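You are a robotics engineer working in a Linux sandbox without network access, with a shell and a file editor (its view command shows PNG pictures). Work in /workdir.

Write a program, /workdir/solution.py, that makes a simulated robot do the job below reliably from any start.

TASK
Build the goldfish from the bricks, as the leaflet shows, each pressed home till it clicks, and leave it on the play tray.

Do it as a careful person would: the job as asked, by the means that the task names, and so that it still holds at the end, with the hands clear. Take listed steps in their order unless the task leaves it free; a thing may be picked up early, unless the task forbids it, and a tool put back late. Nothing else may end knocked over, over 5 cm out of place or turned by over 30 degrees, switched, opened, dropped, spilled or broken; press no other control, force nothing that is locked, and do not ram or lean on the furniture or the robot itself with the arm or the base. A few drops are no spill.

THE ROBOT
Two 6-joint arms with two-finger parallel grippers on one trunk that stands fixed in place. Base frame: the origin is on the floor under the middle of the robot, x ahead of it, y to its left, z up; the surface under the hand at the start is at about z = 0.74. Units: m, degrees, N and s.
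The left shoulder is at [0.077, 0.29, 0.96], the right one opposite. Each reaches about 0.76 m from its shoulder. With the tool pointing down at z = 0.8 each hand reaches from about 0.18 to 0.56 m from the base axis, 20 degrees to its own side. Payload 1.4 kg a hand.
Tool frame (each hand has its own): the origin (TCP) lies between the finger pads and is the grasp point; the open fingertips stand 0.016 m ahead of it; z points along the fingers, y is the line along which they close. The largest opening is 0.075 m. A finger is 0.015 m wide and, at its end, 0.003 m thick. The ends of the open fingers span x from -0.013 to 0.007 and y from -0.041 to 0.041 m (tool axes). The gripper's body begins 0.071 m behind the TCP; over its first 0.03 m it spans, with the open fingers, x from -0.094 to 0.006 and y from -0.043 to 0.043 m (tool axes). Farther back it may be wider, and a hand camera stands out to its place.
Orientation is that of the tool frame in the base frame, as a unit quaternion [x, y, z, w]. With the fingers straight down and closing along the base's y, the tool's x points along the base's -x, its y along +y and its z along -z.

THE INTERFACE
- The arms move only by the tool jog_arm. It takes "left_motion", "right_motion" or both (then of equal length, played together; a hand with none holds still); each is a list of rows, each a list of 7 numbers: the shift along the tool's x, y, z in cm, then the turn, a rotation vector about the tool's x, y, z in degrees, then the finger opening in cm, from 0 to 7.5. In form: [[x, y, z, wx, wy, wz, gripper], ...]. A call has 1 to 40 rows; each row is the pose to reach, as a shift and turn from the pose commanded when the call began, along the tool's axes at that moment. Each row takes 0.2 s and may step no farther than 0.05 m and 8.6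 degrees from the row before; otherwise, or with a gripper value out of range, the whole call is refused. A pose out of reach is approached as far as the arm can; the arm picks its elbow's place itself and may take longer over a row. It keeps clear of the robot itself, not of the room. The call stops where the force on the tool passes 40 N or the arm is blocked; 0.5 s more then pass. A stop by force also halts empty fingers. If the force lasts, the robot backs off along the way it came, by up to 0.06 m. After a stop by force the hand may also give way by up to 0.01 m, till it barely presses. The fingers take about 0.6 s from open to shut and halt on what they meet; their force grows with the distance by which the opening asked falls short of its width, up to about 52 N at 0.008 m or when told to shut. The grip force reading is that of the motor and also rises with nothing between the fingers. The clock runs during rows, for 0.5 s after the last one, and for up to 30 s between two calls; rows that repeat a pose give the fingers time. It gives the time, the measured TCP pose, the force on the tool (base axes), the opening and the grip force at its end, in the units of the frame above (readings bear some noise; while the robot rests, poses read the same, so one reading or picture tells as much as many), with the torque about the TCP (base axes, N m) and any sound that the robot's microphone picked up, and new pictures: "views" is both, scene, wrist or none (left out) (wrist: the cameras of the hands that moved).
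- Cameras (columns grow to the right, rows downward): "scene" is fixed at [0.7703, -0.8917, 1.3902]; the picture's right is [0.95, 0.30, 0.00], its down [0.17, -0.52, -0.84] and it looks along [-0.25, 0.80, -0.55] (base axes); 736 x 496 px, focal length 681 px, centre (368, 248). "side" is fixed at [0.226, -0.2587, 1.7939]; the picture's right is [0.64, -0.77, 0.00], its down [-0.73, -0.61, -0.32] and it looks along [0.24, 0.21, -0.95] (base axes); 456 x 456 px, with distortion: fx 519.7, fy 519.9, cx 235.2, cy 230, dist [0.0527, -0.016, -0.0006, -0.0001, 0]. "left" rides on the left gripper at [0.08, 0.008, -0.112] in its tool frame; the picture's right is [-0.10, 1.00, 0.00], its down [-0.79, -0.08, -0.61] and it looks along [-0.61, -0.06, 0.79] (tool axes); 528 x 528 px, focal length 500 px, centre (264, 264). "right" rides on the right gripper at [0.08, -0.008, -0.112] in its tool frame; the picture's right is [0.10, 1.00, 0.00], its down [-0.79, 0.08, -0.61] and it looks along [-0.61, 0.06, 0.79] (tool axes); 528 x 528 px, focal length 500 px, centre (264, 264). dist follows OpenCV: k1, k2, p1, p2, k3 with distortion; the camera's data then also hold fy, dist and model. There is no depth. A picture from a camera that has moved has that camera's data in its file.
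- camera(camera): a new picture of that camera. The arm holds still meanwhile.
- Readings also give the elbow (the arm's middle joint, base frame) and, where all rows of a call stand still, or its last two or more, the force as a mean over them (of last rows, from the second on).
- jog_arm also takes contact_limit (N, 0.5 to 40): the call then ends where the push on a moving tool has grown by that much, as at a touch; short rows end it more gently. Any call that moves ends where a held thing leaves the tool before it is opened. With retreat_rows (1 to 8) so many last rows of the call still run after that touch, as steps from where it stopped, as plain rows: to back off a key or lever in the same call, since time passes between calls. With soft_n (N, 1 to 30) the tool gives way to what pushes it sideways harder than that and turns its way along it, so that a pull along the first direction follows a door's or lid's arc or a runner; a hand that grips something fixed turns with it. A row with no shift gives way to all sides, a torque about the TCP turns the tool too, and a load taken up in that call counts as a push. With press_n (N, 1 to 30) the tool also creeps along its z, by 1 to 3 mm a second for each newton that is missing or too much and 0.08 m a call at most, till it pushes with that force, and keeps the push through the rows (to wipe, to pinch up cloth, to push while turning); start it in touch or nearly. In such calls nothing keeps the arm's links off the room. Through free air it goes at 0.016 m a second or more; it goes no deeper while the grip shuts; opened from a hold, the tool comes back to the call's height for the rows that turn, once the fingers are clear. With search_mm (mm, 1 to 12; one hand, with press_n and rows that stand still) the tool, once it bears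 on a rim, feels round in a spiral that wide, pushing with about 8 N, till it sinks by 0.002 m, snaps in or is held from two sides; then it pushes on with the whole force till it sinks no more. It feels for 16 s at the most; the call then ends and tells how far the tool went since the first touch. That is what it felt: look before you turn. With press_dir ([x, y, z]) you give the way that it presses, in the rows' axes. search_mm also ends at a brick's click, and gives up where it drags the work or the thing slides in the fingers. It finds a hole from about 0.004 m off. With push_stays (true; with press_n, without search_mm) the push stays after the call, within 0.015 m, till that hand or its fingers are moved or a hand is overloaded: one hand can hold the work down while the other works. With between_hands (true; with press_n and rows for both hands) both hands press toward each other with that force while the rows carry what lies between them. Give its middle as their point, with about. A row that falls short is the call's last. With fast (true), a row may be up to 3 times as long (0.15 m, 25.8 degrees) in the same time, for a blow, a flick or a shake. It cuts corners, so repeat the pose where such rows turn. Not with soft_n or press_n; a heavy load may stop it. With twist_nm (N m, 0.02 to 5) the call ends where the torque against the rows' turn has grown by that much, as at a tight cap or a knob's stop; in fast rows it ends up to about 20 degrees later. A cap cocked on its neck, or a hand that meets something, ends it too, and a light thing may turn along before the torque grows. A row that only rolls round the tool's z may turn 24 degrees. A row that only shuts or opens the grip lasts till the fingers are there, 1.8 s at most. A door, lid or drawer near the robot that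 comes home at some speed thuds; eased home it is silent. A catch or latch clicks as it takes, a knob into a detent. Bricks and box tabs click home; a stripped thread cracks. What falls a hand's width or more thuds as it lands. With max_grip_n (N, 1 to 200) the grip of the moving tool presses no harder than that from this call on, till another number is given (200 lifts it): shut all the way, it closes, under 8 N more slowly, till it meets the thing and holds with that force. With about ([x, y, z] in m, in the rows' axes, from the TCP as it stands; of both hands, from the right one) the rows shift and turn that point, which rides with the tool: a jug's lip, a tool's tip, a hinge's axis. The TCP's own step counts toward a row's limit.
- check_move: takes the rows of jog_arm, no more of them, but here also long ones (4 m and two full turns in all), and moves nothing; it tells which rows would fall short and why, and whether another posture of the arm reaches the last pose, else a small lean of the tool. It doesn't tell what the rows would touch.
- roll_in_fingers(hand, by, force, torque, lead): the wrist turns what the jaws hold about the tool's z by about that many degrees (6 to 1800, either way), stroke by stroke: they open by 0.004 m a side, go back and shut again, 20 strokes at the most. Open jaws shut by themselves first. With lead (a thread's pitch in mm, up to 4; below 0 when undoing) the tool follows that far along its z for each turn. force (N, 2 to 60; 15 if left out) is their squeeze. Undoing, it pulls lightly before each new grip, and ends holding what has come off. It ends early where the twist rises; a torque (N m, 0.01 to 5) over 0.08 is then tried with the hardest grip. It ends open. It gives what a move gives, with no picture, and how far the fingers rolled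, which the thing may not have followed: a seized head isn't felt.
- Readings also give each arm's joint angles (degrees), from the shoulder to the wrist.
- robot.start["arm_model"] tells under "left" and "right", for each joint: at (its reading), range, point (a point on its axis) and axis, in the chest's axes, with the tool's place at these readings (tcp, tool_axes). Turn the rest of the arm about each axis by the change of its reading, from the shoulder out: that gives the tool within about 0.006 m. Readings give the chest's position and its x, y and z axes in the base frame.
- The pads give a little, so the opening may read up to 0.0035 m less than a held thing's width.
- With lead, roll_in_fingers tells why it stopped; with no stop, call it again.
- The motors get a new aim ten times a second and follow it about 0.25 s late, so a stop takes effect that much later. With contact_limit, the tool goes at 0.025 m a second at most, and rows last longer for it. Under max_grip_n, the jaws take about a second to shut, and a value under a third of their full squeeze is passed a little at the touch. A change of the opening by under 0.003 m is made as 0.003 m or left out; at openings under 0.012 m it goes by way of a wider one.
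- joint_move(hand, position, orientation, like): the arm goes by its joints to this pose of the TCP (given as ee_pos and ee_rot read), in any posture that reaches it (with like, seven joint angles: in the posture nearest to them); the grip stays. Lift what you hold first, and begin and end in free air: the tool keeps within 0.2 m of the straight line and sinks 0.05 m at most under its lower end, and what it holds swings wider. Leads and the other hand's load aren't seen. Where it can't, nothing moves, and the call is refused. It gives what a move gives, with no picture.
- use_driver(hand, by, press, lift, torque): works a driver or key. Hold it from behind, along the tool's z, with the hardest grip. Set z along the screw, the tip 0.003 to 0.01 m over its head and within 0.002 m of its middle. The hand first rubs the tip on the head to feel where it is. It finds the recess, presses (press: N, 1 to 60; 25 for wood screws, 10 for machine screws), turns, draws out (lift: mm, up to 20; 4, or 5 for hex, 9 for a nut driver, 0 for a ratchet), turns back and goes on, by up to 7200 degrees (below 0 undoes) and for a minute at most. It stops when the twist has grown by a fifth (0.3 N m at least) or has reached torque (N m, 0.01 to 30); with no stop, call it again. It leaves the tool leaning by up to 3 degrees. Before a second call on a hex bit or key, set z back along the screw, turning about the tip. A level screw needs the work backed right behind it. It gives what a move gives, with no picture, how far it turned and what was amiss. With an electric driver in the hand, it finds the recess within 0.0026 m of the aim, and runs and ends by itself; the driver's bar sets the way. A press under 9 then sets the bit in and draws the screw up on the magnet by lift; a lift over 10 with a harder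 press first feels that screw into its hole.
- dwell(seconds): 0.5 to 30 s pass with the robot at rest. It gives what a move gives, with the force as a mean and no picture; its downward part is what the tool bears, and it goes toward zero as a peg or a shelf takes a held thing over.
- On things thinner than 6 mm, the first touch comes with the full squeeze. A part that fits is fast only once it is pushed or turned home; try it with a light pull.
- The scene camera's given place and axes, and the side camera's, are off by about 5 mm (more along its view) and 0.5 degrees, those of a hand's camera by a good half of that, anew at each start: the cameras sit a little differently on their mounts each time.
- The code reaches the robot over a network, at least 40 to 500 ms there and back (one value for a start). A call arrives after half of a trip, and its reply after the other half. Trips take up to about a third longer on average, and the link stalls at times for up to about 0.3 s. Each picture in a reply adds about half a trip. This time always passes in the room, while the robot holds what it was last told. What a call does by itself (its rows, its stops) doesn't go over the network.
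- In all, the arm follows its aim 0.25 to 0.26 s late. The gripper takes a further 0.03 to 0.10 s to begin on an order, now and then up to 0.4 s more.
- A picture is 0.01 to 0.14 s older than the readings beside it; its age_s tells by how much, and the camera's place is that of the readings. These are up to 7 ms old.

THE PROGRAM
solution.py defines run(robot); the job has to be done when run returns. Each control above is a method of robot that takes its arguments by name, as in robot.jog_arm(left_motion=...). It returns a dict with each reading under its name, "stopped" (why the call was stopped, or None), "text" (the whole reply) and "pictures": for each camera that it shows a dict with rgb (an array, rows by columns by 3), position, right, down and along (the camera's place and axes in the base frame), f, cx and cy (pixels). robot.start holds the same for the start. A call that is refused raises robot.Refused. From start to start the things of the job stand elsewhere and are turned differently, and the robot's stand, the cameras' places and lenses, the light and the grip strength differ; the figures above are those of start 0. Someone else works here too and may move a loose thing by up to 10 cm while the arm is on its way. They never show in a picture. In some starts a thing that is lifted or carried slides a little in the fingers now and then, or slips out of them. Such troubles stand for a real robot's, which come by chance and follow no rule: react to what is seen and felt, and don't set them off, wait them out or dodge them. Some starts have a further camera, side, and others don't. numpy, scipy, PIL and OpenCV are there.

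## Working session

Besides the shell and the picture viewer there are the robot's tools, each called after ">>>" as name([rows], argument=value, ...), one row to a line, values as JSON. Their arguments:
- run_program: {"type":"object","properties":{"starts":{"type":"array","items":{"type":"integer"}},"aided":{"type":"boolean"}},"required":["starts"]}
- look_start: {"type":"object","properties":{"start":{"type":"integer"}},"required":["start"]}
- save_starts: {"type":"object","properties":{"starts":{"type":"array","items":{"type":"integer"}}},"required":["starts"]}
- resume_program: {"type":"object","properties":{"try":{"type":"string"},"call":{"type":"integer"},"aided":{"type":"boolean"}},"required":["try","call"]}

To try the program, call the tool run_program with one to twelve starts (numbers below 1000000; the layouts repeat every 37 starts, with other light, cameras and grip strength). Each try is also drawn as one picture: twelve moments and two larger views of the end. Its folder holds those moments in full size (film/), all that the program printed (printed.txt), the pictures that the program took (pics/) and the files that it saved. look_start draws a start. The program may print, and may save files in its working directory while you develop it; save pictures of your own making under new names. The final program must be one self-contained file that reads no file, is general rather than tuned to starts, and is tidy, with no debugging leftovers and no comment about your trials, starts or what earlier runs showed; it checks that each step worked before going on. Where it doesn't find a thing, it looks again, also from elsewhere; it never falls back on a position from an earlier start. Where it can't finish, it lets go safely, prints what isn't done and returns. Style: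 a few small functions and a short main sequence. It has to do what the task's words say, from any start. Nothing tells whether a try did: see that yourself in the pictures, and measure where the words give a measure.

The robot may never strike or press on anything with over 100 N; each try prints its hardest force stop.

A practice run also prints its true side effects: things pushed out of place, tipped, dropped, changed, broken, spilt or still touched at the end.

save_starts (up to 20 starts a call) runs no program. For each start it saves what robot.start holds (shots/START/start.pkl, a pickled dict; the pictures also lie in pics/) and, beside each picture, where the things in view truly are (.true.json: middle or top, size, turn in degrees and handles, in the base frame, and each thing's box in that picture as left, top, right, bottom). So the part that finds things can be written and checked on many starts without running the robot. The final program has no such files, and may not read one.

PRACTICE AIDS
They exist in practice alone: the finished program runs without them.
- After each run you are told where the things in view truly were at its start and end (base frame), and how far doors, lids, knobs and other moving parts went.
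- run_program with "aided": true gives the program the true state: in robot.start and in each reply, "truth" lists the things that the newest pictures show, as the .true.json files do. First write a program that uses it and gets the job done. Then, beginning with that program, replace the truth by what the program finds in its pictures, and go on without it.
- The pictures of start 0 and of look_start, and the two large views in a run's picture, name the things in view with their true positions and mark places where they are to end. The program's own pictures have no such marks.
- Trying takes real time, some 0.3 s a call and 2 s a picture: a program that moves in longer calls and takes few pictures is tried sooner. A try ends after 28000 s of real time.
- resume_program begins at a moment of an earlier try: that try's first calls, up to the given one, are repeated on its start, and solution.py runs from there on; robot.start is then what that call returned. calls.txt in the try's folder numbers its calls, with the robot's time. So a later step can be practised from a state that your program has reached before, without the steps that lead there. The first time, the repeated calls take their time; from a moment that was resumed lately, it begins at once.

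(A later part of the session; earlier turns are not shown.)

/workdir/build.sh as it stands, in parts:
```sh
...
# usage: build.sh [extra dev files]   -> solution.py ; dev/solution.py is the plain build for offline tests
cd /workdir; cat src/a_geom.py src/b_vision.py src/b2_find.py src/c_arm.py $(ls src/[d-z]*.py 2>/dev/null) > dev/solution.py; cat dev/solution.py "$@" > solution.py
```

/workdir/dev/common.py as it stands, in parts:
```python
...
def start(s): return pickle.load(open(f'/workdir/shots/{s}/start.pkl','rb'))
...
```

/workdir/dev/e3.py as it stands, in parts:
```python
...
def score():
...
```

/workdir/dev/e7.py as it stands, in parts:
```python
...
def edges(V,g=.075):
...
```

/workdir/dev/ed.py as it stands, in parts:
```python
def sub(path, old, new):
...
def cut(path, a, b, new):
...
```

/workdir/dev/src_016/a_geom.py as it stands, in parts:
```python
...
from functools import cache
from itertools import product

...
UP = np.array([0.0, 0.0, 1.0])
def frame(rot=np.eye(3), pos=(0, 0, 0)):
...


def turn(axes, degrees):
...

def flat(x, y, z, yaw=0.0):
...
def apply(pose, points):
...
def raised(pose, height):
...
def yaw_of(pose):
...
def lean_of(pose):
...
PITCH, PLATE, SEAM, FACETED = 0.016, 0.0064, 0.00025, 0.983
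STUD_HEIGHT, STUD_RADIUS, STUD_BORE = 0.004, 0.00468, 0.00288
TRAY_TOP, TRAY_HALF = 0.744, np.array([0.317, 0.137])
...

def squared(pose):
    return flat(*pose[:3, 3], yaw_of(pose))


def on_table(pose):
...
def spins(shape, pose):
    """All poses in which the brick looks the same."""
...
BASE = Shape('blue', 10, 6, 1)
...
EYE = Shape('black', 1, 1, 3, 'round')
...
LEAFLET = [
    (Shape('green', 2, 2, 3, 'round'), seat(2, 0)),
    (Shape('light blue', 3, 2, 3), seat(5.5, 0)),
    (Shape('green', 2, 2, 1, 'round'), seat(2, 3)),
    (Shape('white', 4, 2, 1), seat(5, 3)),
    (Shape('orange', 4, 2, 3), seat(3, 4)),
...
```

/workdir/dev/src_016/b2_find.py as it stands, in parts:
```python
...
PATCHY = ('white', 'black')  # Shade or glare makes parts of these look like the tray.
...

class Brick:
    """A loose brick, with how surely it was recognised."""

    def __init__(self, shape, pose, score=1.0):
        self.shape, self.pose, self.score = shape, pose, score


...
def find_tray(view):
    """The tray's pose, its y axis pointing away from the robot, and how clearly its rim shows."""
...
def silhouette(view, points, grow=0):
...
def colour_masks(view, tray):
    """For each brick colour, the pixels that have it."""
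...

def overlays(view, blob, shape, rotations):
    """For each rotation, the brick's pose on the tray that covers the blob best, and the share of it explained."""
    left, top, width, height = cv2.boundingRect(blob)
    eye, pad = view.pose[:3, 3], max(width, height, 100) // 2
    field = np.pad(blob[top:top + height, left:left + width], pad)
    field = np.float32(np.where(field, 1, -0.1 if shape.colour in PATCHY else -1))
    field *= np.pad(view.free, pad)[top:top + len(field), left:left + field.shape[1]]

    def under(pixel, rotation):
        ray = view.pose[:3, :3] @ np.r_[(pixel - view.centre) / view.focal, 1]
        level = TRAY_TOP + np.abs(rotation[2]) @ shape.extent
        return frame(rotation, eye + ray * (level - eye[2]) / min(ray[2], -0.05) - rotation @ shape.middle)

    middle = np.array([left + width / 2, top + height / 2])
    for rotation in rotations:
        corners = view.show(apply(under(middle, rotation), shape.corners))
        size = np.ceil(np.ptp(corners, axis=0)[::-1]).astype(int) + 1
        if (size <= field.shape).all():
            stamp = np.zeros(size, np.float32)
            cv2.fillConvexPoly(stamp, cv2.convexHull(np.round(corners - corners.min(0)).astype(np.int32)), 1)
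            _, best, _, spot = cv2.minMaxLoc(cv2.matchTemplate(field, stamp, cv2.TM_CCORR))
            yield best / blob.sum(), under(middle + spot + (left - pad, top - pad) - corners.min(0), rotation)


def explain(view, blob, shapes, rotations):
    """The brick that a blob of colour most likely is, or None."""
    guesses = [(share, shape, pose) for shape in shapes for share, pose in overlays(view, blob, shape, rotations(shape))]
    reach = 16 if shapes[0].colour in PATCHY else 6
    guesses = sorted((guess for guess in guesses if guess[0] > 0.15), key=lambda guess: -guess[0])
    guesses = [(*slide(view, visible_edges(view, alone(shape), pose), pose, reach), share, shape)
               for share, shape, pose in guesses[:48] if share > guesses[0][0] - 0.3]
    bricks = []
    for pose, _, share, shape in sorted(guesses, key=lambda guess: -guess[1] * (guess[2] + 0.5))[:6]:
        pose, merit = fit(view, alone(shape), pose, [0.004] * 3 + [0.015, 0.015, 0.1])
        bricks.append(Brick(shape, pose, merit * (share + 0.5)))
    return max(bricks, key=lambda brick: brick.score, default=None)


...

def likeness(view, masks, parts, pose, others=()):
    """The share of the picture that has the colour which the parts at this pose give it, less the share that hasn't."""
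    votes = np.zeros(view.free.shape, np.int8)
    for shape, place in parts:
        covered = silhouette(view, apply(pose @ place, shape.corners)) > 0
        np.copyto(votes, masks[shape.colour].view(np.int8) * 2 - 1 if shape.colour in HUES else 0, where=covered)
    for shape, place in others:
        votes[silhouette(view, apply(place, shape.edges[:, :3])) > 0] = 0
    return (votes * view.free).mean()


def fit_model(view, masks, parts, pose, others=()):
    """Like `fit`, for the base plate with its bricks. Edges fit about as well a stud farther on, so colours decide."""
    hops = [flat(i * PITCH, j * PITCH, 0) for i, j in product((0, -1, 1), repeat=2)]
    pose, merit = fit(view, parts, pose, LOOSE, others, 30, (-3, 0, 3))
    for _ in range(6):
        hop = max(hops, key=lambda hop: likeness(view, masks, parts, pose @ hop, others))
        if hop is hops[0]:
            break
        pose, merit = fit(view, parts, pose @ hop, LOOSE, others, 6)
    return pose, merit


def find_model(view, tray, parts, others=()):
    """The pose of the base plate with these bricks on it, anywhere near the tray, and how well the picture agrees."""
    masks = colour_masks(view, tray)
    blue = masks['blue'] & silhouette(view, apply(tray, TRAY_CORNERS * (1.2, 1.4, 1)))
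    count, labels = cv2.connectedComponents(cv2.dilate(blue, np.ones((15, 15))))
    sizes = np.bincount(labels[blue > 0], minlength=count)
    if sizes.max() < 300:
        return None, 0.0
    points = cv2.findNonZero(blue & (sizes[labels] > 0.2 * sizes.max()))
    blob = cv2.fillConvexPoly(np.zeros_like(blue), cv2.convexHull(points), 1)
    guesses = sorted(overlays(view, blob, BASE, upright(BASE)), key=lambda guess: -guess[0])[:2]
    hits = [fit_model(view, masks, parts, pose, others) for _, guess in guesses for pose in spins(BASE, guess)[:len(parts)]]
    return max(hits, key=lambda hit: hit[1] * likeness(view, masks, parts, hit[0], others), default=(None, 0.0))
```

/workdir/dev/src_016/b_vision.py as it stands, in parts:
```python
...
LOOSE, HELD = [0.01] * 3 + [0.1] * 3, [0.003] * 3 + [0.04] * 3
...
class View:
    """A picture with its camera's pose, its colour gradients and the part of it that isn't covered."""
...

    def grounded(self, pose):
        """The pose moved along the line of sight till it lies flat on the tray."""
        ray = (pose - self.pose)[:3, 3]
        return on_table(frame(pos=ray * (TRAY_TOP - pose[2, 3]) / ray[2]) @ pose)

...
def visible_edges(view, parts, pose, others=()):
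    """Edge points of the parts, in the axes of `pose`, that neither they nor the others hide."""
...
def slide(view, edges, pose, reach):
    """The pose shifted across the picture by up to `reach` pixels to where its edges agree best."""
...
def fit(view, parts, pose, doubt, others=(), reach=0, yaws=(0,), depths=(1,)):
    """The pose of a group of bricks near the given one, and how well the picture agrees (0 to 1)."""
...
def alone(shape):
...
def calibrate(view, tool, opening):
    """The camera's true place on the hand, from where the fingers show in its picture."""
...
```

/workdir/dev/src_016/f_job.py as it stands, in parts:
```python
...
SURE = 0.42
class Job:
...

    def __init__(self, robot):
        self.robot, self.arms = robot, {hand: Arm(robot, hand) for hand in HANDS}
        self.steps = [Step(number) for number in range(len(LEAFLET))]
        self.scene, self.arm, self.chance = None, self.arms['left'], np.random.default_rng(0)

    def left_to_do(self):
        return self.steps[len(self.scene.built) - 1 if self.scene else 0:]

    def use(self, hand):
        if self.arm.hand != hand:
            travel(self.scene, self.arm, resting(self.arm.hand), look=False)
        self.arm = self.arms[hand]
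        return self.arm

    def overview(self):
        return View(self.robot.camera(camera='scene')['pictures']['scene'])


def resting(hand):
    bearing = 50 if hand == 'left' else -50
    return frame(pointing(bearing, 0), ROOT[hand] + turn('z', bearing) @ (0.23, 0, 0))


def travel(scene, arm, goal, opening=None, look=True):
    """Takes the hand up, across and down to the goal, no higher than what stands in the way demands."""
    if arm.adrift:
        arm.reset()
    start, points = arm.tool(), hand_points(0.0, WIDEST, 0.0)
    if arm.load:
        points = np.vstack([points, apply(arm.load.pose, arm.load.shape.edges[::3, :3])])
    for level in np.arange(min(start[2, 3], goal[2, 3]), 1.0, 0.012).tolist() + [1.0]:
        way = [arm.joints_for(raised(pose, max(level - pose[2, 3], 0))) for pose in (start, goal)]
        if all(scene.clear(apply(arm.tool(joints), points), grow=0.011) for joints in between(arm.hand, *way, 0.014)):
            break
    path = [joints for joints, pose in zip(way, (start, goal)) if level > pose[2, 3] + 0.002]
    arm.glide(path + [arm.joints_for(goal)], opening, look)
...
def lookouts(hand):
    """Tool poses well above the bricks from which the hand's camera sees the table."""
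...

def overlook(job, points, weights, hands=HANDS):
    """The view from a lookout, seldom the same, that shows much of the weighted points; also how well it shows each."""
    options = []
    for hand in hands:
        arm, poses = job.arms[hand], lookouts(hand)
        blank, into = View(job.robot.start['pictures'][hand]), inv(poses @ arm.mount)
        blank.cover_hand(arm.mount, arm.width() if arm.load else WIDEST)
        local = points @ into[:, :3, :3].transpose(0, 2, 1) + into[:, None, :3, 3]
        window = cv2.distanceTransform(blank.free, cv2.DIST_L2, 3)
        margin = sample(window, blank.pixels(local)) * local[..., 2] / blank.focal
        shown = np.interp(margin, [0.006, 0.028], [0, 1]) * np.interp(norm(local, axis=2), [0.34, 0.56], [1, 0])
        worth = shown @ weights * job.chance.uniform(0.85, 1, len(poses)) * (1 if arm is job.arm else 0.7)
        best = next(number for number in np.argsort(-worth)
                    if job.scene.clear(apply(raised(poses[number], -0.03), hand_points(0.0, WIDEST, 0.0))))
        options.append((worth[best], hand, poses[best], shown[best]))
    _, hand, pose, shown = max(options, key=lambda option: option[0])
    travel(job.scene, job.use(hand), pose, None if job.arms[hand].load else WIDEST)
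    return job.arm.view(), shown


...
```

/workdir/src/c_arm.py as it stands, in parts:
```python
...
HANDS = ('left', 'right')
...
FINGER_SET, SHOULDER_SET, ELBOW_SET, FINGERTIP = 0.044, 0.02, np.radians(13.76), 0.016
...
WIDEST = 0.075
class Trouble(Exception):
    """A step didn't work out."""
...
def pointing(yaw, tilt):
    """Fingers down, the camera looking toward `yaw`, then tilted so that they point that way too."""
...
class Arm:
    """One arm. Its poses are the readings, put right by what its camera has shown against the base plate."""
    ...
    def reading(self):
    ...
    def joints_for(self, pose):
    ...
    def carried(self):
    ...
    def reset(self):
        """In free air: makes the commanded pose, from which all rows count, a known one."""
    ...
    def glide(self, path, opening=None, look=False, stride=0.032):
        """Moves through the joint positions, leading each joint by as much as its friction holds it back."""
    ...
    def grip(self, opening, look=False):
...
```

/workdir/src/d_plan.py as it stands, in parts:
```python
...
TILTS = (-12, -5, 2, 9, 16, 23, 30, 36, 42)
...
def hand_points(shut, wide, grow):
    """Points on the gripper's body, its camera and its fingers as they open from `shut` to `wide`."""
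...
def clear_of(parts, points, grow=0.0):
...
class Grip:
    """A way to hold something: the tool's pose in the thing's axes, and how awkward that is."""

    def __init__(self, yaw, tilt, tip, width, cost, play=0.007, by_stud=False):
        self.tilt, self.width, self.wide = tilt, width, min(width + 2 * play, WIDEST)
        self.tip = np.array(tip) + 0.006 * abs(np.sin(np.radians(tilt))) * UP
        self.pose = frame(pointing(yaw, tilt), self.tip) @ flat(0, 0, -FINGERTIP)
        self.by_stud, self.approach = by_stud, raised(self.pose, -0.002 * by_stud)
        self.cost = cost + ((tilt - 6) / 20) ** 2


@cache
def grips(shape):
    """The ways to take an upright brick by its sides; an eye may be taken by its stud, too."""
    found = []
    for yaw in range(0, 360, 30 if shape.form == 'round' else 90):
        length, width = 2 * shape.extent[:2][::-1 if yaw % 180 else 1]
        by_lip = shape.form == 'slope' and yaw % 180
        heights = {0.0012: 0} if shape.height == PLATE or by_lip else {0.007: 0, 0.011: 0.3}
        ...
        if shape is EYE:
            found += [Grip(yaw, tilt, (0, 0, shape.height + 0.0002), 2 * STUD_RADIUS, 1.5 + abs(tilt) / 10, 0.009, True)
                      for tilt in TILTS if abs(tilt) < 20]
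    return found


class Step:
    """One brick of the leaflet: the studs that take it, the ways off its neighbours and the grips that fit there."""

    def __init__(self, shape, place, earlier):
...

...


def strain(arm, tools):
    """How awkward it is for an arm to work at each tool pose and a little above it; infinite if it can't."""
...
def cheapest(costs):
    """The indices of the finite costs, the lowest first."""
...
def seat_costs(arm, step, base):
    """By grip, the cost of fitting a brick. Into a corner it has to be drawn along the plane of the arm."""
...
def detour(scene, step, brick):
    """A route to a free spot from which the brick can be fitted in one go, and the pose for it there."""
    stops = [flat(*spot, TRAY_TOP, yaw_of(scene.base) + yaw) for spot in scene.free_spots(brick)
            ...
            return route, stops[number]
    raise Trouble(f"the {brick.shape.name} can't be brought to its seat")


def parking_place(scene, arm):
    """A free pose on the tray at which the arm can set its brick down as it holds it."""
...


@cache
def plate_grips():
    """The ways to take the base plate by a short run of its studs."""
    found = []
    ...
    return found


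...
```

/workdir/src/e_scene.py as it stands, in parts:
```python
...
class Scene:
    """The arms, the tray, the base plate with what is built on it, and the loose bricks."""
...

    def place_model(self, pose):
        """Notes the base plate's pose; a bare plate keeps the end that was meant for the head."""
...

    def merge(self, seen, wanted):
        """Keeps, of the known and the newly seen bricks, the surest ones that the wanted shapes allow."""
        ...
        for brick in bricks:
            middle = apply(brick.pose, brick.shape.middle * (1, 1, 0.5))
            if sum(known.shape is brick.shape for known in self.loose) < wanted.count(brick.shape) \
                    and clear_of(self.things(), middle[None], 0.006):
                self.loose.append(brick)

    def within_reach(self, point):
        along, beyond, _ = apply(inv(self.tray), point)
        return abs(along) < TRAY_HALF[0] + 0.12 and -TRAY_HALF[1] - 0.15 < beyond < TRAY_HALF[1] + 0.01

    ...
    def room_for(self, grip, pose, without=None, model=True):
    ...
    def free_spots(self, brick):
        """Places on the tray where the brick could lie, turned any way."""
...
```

View /workdir/dev/v.png

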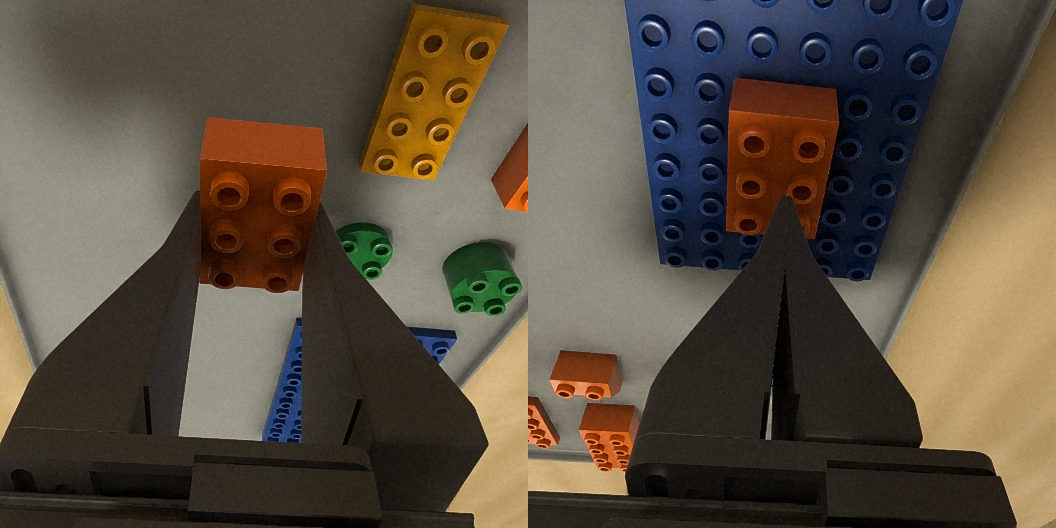

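```bash
cd /workdir; cat > /tmp/p2.py <<'E'
import sys; sys.path.insert(0,'/workdir/dev')
from ed import *
sub('src/a_geom.py',"from itertools import product","from itertools import permutations, product")
sub('src/a_geom.py','''def squared(pose):
    return flat(*pose[:3, 3], yaw_of(pose))
''','''def squared(pose):
    """The pose without its lean, if that is slight."""
    return flat(*pose[:3, 3], yaw_of(pose)) if lean_of(pose) < 5 else pose
''')
f='src/b2_find.py'
cut(f,"def overlays(","    middle = np.array([left",'''def overlays(view, blob, shape, rotations, floor=TRAY_TOP, veiled=0):
    """For each rotation, the brick's pose on the floor that covers the blob best, and the share of it explained."""
    left, top, width, height = cv2.boundingRect(blob)
    eye, pad = view.pose[:3, 3], max(width, height, 100) // 2
    field = np.where(blob, 1, (veiled - 1.0) * (0.1 if shape.colour in PATCHY else 1)) * view.free
    field = np.pad(np.float32(field), pad)[top:top + height + 2 * pad, left:left + width + 2 * pad]

    def under(pixel, rotation):
        ray, level = view.ray(pixel), floor + np.abs(rotation[2]) @ shape.extent
        return frame(rotation, eye + ray * (level - eye[2]) / min(ray[2], -0.05) - rotation @ shape.middle)

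''')
cut(f,"def explain(","def likeness(",'''def explain(view, guesses, thorough=False):
    """The likeliest brick, or None, given guesses of how much of a blob a shape explains at a pose."""
    guesses = sorted((guess for guess in guesses if guess[0] > 0.15), key=lambda guess: -guess[0])
    guesses = [(*slide(view, visible_edges(view, alone(shape), pose), pose, 16 if shape.colour in PATCHY else 6),
                share, shape) for share, pose, shape in guesses[:600 if thorough else 48] if share > guesses[0][0] - 0.3]
    bricks = []
    for pose, _, share, shape in sorted(guesses, key=lambda guess: -guess[1] * (guess[2] + 0.5))[:20 if thorough else 6]:
        pose, merit = fit(view, alone(shape), pose, LOOSE if thorough else [0.004] * 3 + [0.015, 0.015, 0.1])
        bricks.append(Brick(shape, pose, merit * (share + 0.5)))
    return max(bricks, key=lambda brick: brick.score, default=None)


def upright(shape):
    return [turn('z', yaw) for yaw in ([0] if shape is EYE else np.arange(0, shape.period, 3 if shape is BASE else 7.5))]


@cache
def tumbled(shape):
    """Rotations, about 15 degrees apart, for all the ways in which a brick may have come to lie."""
    found = []
    for lean in range(0, 181, 15):
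        count = 1 if shape is EYE else max(round(shape.period / 90 * np.ceil(5.9 * np.sin(np.radians(lean % 180)))), 1)
        found += [(yaw, lean, spin * shape.period / count) for yaw in range(0, 360, 12) for spin in range(count)]
    return turn('ZYZ', found)


def blobs_of(view, mask):
    """The patches of a mask that show whole."""
    for contour in cv2.findContours(mask, cv2.RETR_EXTERNAL, cv2.CHAIN_APPROX_SIMPLE)[0]:
        blob = cv2.drawContours(np.zeros_like(mask), [contour], 0, 1, -1)
        if blob.sum() > 60 and (cv2.dilate(blob, np.ones((9, 9))) > view.free).sum() <= 25:
            yield blob


def detect(view, mask, shapes):
    """The bricks of these shapes that a colour's mask shows upright on the table."""
    bricks, blobs = [], list(blobs_of(view, mask))
    while blobs and shapes:
        blob = blobs.pop()
        brick = explain(view, [(*guess, shape) for shape in shapes for guess in overlays(view, blob, shape, upright(shape))])
        if brick and brick.score > 0.52:
            bricks.append(brick)
            rest = np.uint8(blob > silhouette(view, apply(brick.pose, brick.shape.corners), 4))
            if 0.25 < rest.sum() / blob.sum() < 0.85:
                blobs += blobs_of(view, rest)
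    return bricks


def detect_stray(view, mask, shape, things):
    """What a colour's mask shows of a brick that lies any way round, on the table or on the known things."""
    veiled, eye = np.zeros_like(mask), view.pose[:3, 3]
    for other, pose in things:
        outline = silhouette(view, apply(pose, other.edges[:, :3]), 3) * (other is not BASE)
        veiled, mask = veiled | outline, mask & (1 - outline * (other.colour == shape.colour))
    for blob in blobs_of(view, cv2.morphologyEx(mask, cv2.MORPH_OPEN, np.ones((5, 5)))):
        ray = view.ray(cv2.findNonZero(blob).mean((0, 1)))
        way = [eye + ray * (height - eye[2]) / min(ray[2], -0.05) for height in TRAY_TOP + np.arange(0.12, 0.02, -0.018)]
        floors = [point[2] - shape.extent[2] for point in way if not clear_of(things, point[None], 0.018)]
        guesses = [(*guess, shape) for floor in [TRAY_TOP] + floors
                   for guess in overlays(view, blob, shape, tumbled(shape), floor, veiled)]
        brick = explain(view, guesses, thorough=True)
        if brick and brick.score > 0.56:
            yield brick


''')
cut(f,"def fit_model(","def find_model(",'''def fit_model(view, masks, parts, guess, others=(), trust=0.7):
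    """Like `fit`, for the base plate with its bricks. Edges fit about as well a stud farther on, so colours decide."""
    pose, merit = fit(view, parts, guess, LOOSE, others, 30, (-3, 0, 3))
    for _ in range(6):
        hop = max(HOPS, key=lambda hop: likeness(view, masks, parts, pose @ hop, others)
                  - trust * norm((pose @ hop - guess)[:2, 3]))
        if hop is HOPS[0]:
            break
        pose, merit = fit(view, parts, pose @ hop, LOOSE, others, 6)
    return pose, merit


''')
sub(f,"fit_model(view, masks, parts, pose, others) for _, guess in guesses for pose in spins(BASE, guess)[:len(parts)]]","fit_model(view, masks, parts, pose, others, trust=0)\n            for _, guess in guesses for pose in spins(BASE, guess)[:len(parts)]]")
sub(f,"\n\n\nclass Brick:","\nHOPS = [flat(i * PITCH, j * PITCH, 0) for i, j in product((0, -1, 1), repeat=2)]\n\n\nclass Brick:")
sub('src/b_vision.py',"    def grounded(self, pose):",'''    def ray(self, pixel):
        return self.pose[:3, :3] @ np.r_[(pixel - self.centre) / self.focal, 1]

    def grounded(self, pose):''')

f='src/d_plan.py'
cut(f,"    def __init__(self, yaw, tilt, tip","@cache\ndef grips",'''    def __init__(self, yaw, tilt, tip, width, cost, play=0.007, above=0.0):
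        self.tilt, self.width, self.wide = tilt, width, min(width + 2 * play, WIDEST)
        self.tip = np.array(tip) + 0.006 * abs(np.sin(np.radians(tilt))) * UP
        self.pose = frame(pointing(yaw, tilt), self.tip) @ flat(0, 0, -FINGERTIP)
        self.approach, self.by_stud = raised(self.pose, above), above < 0
        self.cost = cost + min((tilt - 6) ** 2 / 400, abs(tilt - 6) / 10)


''')
sub(f,"0.009, True)","0.009, -0.002)")
sub(f,"class Step:",'''@cache
def odd_grips(shape):
    """The ways to take a brick by its sides from any direction."""
    found = []
    for yaw, tilt in product(range(0, 360, 15 if shape.form == 'round' else 90), range(-176, 180, 8)):
        length, width = 2 * shape.extent[:2][::-1 if yaw % 180 else 1]
        height = PLATE if shape.form == 'slope' and yaw % 180 else shape.height
        way = pointing(yaw, tilt)[:, 2]
        inside = min(length / max(norm(way[:2]), 0.01), height / max(abs(way[2]), 0.01)) / 2
        found += [Grip(yaw, tilt, (height / 2 - 0.006 * norm(way[:2])) * UP + (deep - inside) * way, width, cost, 0.005)
                  for deep, cost in ((0.006, 1.5), (0.012, 0))]
    return found


class Step:''')
cut(f,"def parking_place","@cache\ndef plate_grips",'''def rescue_route(scene, brick):
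    """Arm, grip and source pose for picking up a brick that lies awkwardly, from as near its top as possible."""
    options = odd_grips(brick.shape)
    tools, costs = brick.pose @ np.array([grip.pose for grip in options]), np.array([grip.cost for grip in options])
    costs += np.where(tools[:, 2, 2] < -np.cos(np.radians(max(TILTS) + 1)), 0, np.inf)
    for hand, number in cheapest(np.array([strain(arm, tools) + costs for arm in scene.arms])):
        if scene.room_for(options[number], brick.pose, brick):
            return scene.arms[hand], options[number], brick.pose
    raise Trouble(f"the {brick.shape.name} can't be gripped where it lies")


def parking_place(scene, arm):
    """A free pose on the tray at which the arm can set its brick down, as upright as its grip allows."""
    load, tool, here = arm.load, inv(arm.load.pose), arm.tool()[:2, 3]
    tilt = np.degrees(np.arctan2(-tool[2, 0], -tool[2, 2]))
    lean = frame(tool[:3, :3] @ turn('y', tilt - np.clip(tilt, -36, max(TILTS))) @ tool[:3, :3].T)
    lean = flat(*-apply(lean, load.shape.middle)[:2], -apply(lean, load.shape.edges[:, :3])[:, 2].min()) @ lean
    stops = np.array([flat(*spot, TRAY_TOP, yaw) @ lean for spot in scene.free_spots(load) for yaw in range(0, 360, 15)])
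    for number, in cheapest(strain(arm, stops @ tool) + 10 * norm(stops[:, :2, 3] - here, axis=1)):
        points = apply(stops[number] @ tool, hand_points(arm.width(), arm.width() + 0.014, 0.002))
        if scene.clear(points + 0.004 * UP):
            return stops[number]
    raise Trouble(f"there is no room to set the {load.shape.name} down")


def tamping_route(scene, step):
    """Arm and grip for pressing with the fingertips on a brick that is built in, or None if it is covered."""
    studs = step.shape.studs
    top = np.r_[step.centre[:2].clip(studs.min(0), studs.max(0)), step.shape.height + STUD_HEIGHT + 0.001]
    options = [Grip(yaw, tilt, apply(step.place, top), 0.0, 0, 0.0023, 0.005)
               for yaw in range(0, 360, 30) for tilt in TILTS[1:6]]
    tools, costs = np.array([grip.pose for grip in options]), np.array([grip.cost for grip in options])
    for hand, number in cheapest(np.array([strain(arm, scene.base @ tools) + costs
                                           + 3 * norm((arm.tool() - scene.base)[:3, 3]) for arm in scene.arms])):
        if scene.room_for(options[number], scene.base):
            return scene.arms[hand], options[number]
    return None


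''')
sub(f,'''    raise Trouble(f"the {brick.shape.name} can't be brought to its seat")
''','''    return None, None
''')
sub(f,"and the pose for it there.","and the pose for it there, if any.")

f='src/e_scene.py'
cut(f,"    def place_model","    def merge",'''    def facing(self, pose):
        """A bare base plate looks the same both ways round: it keeps the end that was meant for the head."""
        return max(spins(BASE, pose)[:1 + (len(self.built) == 1)], key=lambda pose: pose[:3, 0] @ self.base[:3, 0])

''')
sub(f,'''            middle = apply(brick.pose, brick.shape.middle * (1, 1, 0.5))
            if sum(known.shape is brick.shape for known in self.loose) < wanted.count(brick.shape) \\
                    and clear_of(self.things(), middle[None], 0.006):''','''            middle = apply(brick.pose, brick.shape.middle)
            if sum(known.shape is brick.shape for known in self.loose) < wanted.count(brick.shape) \\
                    and self.within_reach(middle) and clear_of(self.things(), middle[None], 0.002):''')
sub(f,'''        along, beyond, _ = apply(inv(self.tray), point)
        return abs(along) < TRAY_HALF[0] + 0.12 and -TRAY_HALF[1] - 0.15 < beyond < TRAY_HALF[1] + 0.01''','''        along, beyond, height = apply(inv(self.tray), point)
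        return abs(along) < TRAY_HALF[0] + 0.12 and -TRAY_HALF[1] - 0.15 < beyond < TRAY_HALF[1] + 0.01 and height > -0.008''')

f='src/f_job.py'
cut(f,"    def __init__(self, robot):","    def overview",'''    def __init__(self, robot):
        self.robot, self.arms = robot, [Arm(robot, hand) for hand in HANDS]
        self.steps = [Step(*part, LEAFLET[:number]) for number, part in enumerate(LEAFLET)]
        self.scene, self.arm, self.chance = None, self.arms[0], np.random.default_rng(0)
        self.ready, self.excused = False, 0

    def done(self):
        return self.steps[:len(self.scene.built) - 1 if self.scene else 0]

    def left_to_do(self):
        return self.steps[len(self.done()):]

    def wanted(self):
        return [step.shape for step in self.left_to_do()]

    def unclicked(self):
        """How many of the bricks that are built in weren't heard to click, or have popped loose since."""
        return len(self.done()) - sum(arm.clicks for arm in self.arms)

    def next_step(self):
        """The leaflet leaves the order of the eyes free, so the one that is easier to fit last goes last."""
        number, earlier = len(self.done()), self.scene.built[1:]
        if self.wanted()[:2] == [EYE, EYE]:
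            pairs = [(Step(*a, earlier), Step(*b, earlier + [a])) for a, b in permutations(LEAFLET[number:number + 2])]
            self.steps[number:number + 2] = min(pairs, key=lambda pair: min(
                seat_costs(arm, pair[1], self.scene.base).min() for arm in self.arms))
        return self.steps[number]

    def use(self, arm):
        if arm is not self.arm:
            travel(self.scene, self.arm, resting(self.arm.hand), look=False)
        self.arm = arm
        return arm

''')
sub(f,"def overlook(job, points, weights, hands=HANDS):","def overlook(job, points, weights, arms):")
sub(f,'''    for hand in hands:
        arm, poses = job.arms[hand], lookouts(hand)
        blank, into = View(job.robot.start['pictures'][hand]), inv(poses @ arm.mount)''','''    for arm in arms:
        poses = lookouts(arm.hand)
        blank, into = View(job.robot.start['pictures'][arm.hand]), inv(poses @ arm.mount)''')
cut(f,"        options.append((worth[best]",None,'''        options.append((worth[best], arm, poses[best], shown[best]))
    _, arm, pose, shown = max(options, key=lambda option: option[0])
    travel(job.scene, job.use(arm), pose, None if arm.load else WIDEST)
    return arm.view(), shown


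def locate_model(job, arm):
    """Finds the base plate with this arm's camera, helped by the fixed one, and levels the arm on it."""
    scene = job.scene
    for _ in range(5):
        studs = apply(scene.base, np.insert(BASE.studs, 2, PLATE, 1))
        view, _ = overlook(job, studs, np.ones(len(studs)), [arm])
        pose, merit = find_model(view, scene.tray, scene.built, arm.carried())
        if merit > SURE and lean_of(pose) < 10:
            pose = scene.facing(pose)
            unmoved = not job.ready and abs(yaw_of(inv(scene.base) @ pose)) < 7
            scene.base = arm.level(pose, yaw_of(scene.base) if unmoved else None)
            return scene.base
        view = job.overview()
        pose, merit = find_model(view, scene.tray, scene.built)
        scene.base = scene.facing(view.grounded(pose)) if merit > 0.25 else scene.base
    raise Trouble("the base plate isn't to be seen")


def missing(job, least):
    """The shapes of which too few loose bricks are known with at least this score."""
    sure = [brick.shape for brick in job.scene.loose if brick.score > least]
    return [shape for shape in dict.fromkeys(job.wanted()) if sure.count(shape) < job.wanted().count(shape)]


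def note_bricks(job, view):
    """Adds the loose bricks that a picture shows upright on the table to what is known."""
    scene, masks = job.scene, colour_masks(view, job.scene.tray)
    for shape, place in scene.built[1:]:
        masks[shape.colour] &= 1 - silhouette(view, apply(scene.base @ place, shape.edges[:, :3]), 10)
    seen = [Brick(brick.shape, on_table(brick.pose), brick.score) for colour, mask in masks.items()
            for brick in detect(view, mask, [shape for shape in dict.fromkeys(job.wanted()) if shape.colour == colour])]
    scene.merge([brick for brick in seen if clear_of([(BASE, scene.base)], brick.pose[None, :3, 3], 0.004)], job.wanted())


def note_strays(job, view):
    """Looks in a picture for missing bricks that may have fallen over or onto something."""
    scene, masks = job.scene, colour_masks(view, job.scene.tray)
    base, merit = fit_model(view, masks, scene.built, scene.base)
    things = [(shape, (base if merit > SURE else scene.base) @ place) for shape, place in scene.built] \\
        + [(brick.shape, fit(view, alone(brick.shape), brick.pose, HELD, reach=20)[0])
           for brick in scene.loose if brick.score > 0.7]
    scene.merge([brick for shape in missing(job, 0.7) for brick in detect_stray(view, masks[shape.colour], shape, things)],
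                job.wanted())


def survey(job, near=None):
    """Looks over the tray and around it until all bricks are found; for strays, first near the given point."""
    grid = np.mgrid[-0.42:0.42:29j, -0.27:0.12:14j, 0:1].reshape(3, -1).T
    points, weights = apply(job.scene.tray, grid), np.where((np.abs(grid[:, :2]) < TRAY_HALF).all(1), 1, 0.04)
    if near is not None:
        weights = np.sqrt(weights) * np.exp(-norm((points - near)[:, :2], axis=1) / 0.05)
    for count in range(14):
        view, shown = overlook(job, points, weights, job.arms)
        weights *= 1 - 0.85 * shown
        note_bricks(job, view)
        if near is not None and missing(job, 0.7):
            note_strays(job, view)
        if not missing(job, 0.7 - 0.012 * count):
            return


def prepare(job):
    """Finds the cameras' places on the hands, the tray and the base plate, and makes both arms agree on that."""
    for arm in job.arms:
        first = calibrate(View(job.robot.start['pictures'][arm.hand]), Arm(job.robot, arm.hand).reading(), WIDEST)
        arm.reset()
        arm.glide([arm.joints_for(resting(arm.hand))], WIDEST, look=True)
        second = calibrate(View(arm.reply['pictures'][arm.hand]), arm.reading(), arm.width())
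        arm.mount = max(first, second, key=merit_of)[0]
    view = job.overview()
    tray, clear = find_tray(view)
    base, merit = find_model(view, tray, alone(BASE))
    if clear < 0.35 or merit < 0.2:
        raise Trouble("the tray with the base plate isn't to be seen")
    scene = job.scene = Scene(job.arms, tray, view.grounded(base))
    places = np.array([locate_model(job, arm)[:3, 3] for arm in job.arms])
    shift = places.mean(0) - view.grounded(base)[:3, 3]
    if max(norm(shift), norm(places[0] - places[1])) > 0.045:
        raise Trouble("the cameras don't agree on where the base plate is")
    for arm, place in zip(job.arms, places):
        arm.offset += places.mean(0) - place
    scene.base[:3, 3], scene.tray, job.ready = places.mean(0), frame(pos=shift) @ tray, True
''')
E
python /tmp/p2.py; grep -h "level\|tray \[\|find_model" runs/016*/trace.txt | awk '$1<12' | grep -v tray | sed 's/  */ /g' | awk '{gsub(/[\[\]]/," "); if ($2=="level") printf "%s %s %s %s | ", $3,$7,$8,$9; else if ($1==5) printf "\nscene %s %s %s | ", $3,$4,$5}'; python - <<'E'
import pickle
print()
print({pickle.load(open(f'/workdir/shots/{s}/start.pkl','rb'))[h+'_grip_width'] for s in range(57) for h in ('left','right')})
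E
```

```text
scene 459.5 -87.2 754.5 | left 461.8 -101.1 746.5 | right 460. -83. 742.7 | 
scene 577.5 95.5 737.8 | left 585.9 91.2 741.6 | right 586.6 89.3 740.7 | 
scene 381.6 -9. 733.7 | left 384.4 -11.5 744.3 | right 376.9 -4. 743.5 | 
scene 585.6 36.7 747.6 | left 591. 29.8 745. | right 590.6 43.4 750.1 | 
scene 422.3 78. 747. | left 421.9 77.4 747.9 | right 421.5 76.3 745.8 | 
scene 487.3 -27. 749.3 | left 479.7 -32.8 745.6 | right 481.9 -20.6 742.7 | 
scene 459.4 -65.4 739.9 | left 456.1 -74.8 747.3 | right 462.7 -72.1 741.7 | 
scene 455.9 24.2 758.2 | left 458.6 13.5 745.1 | right 457.7 17.3 743.6 | 
{0.075, 0.0749, 0.0751, 0.0752}
```

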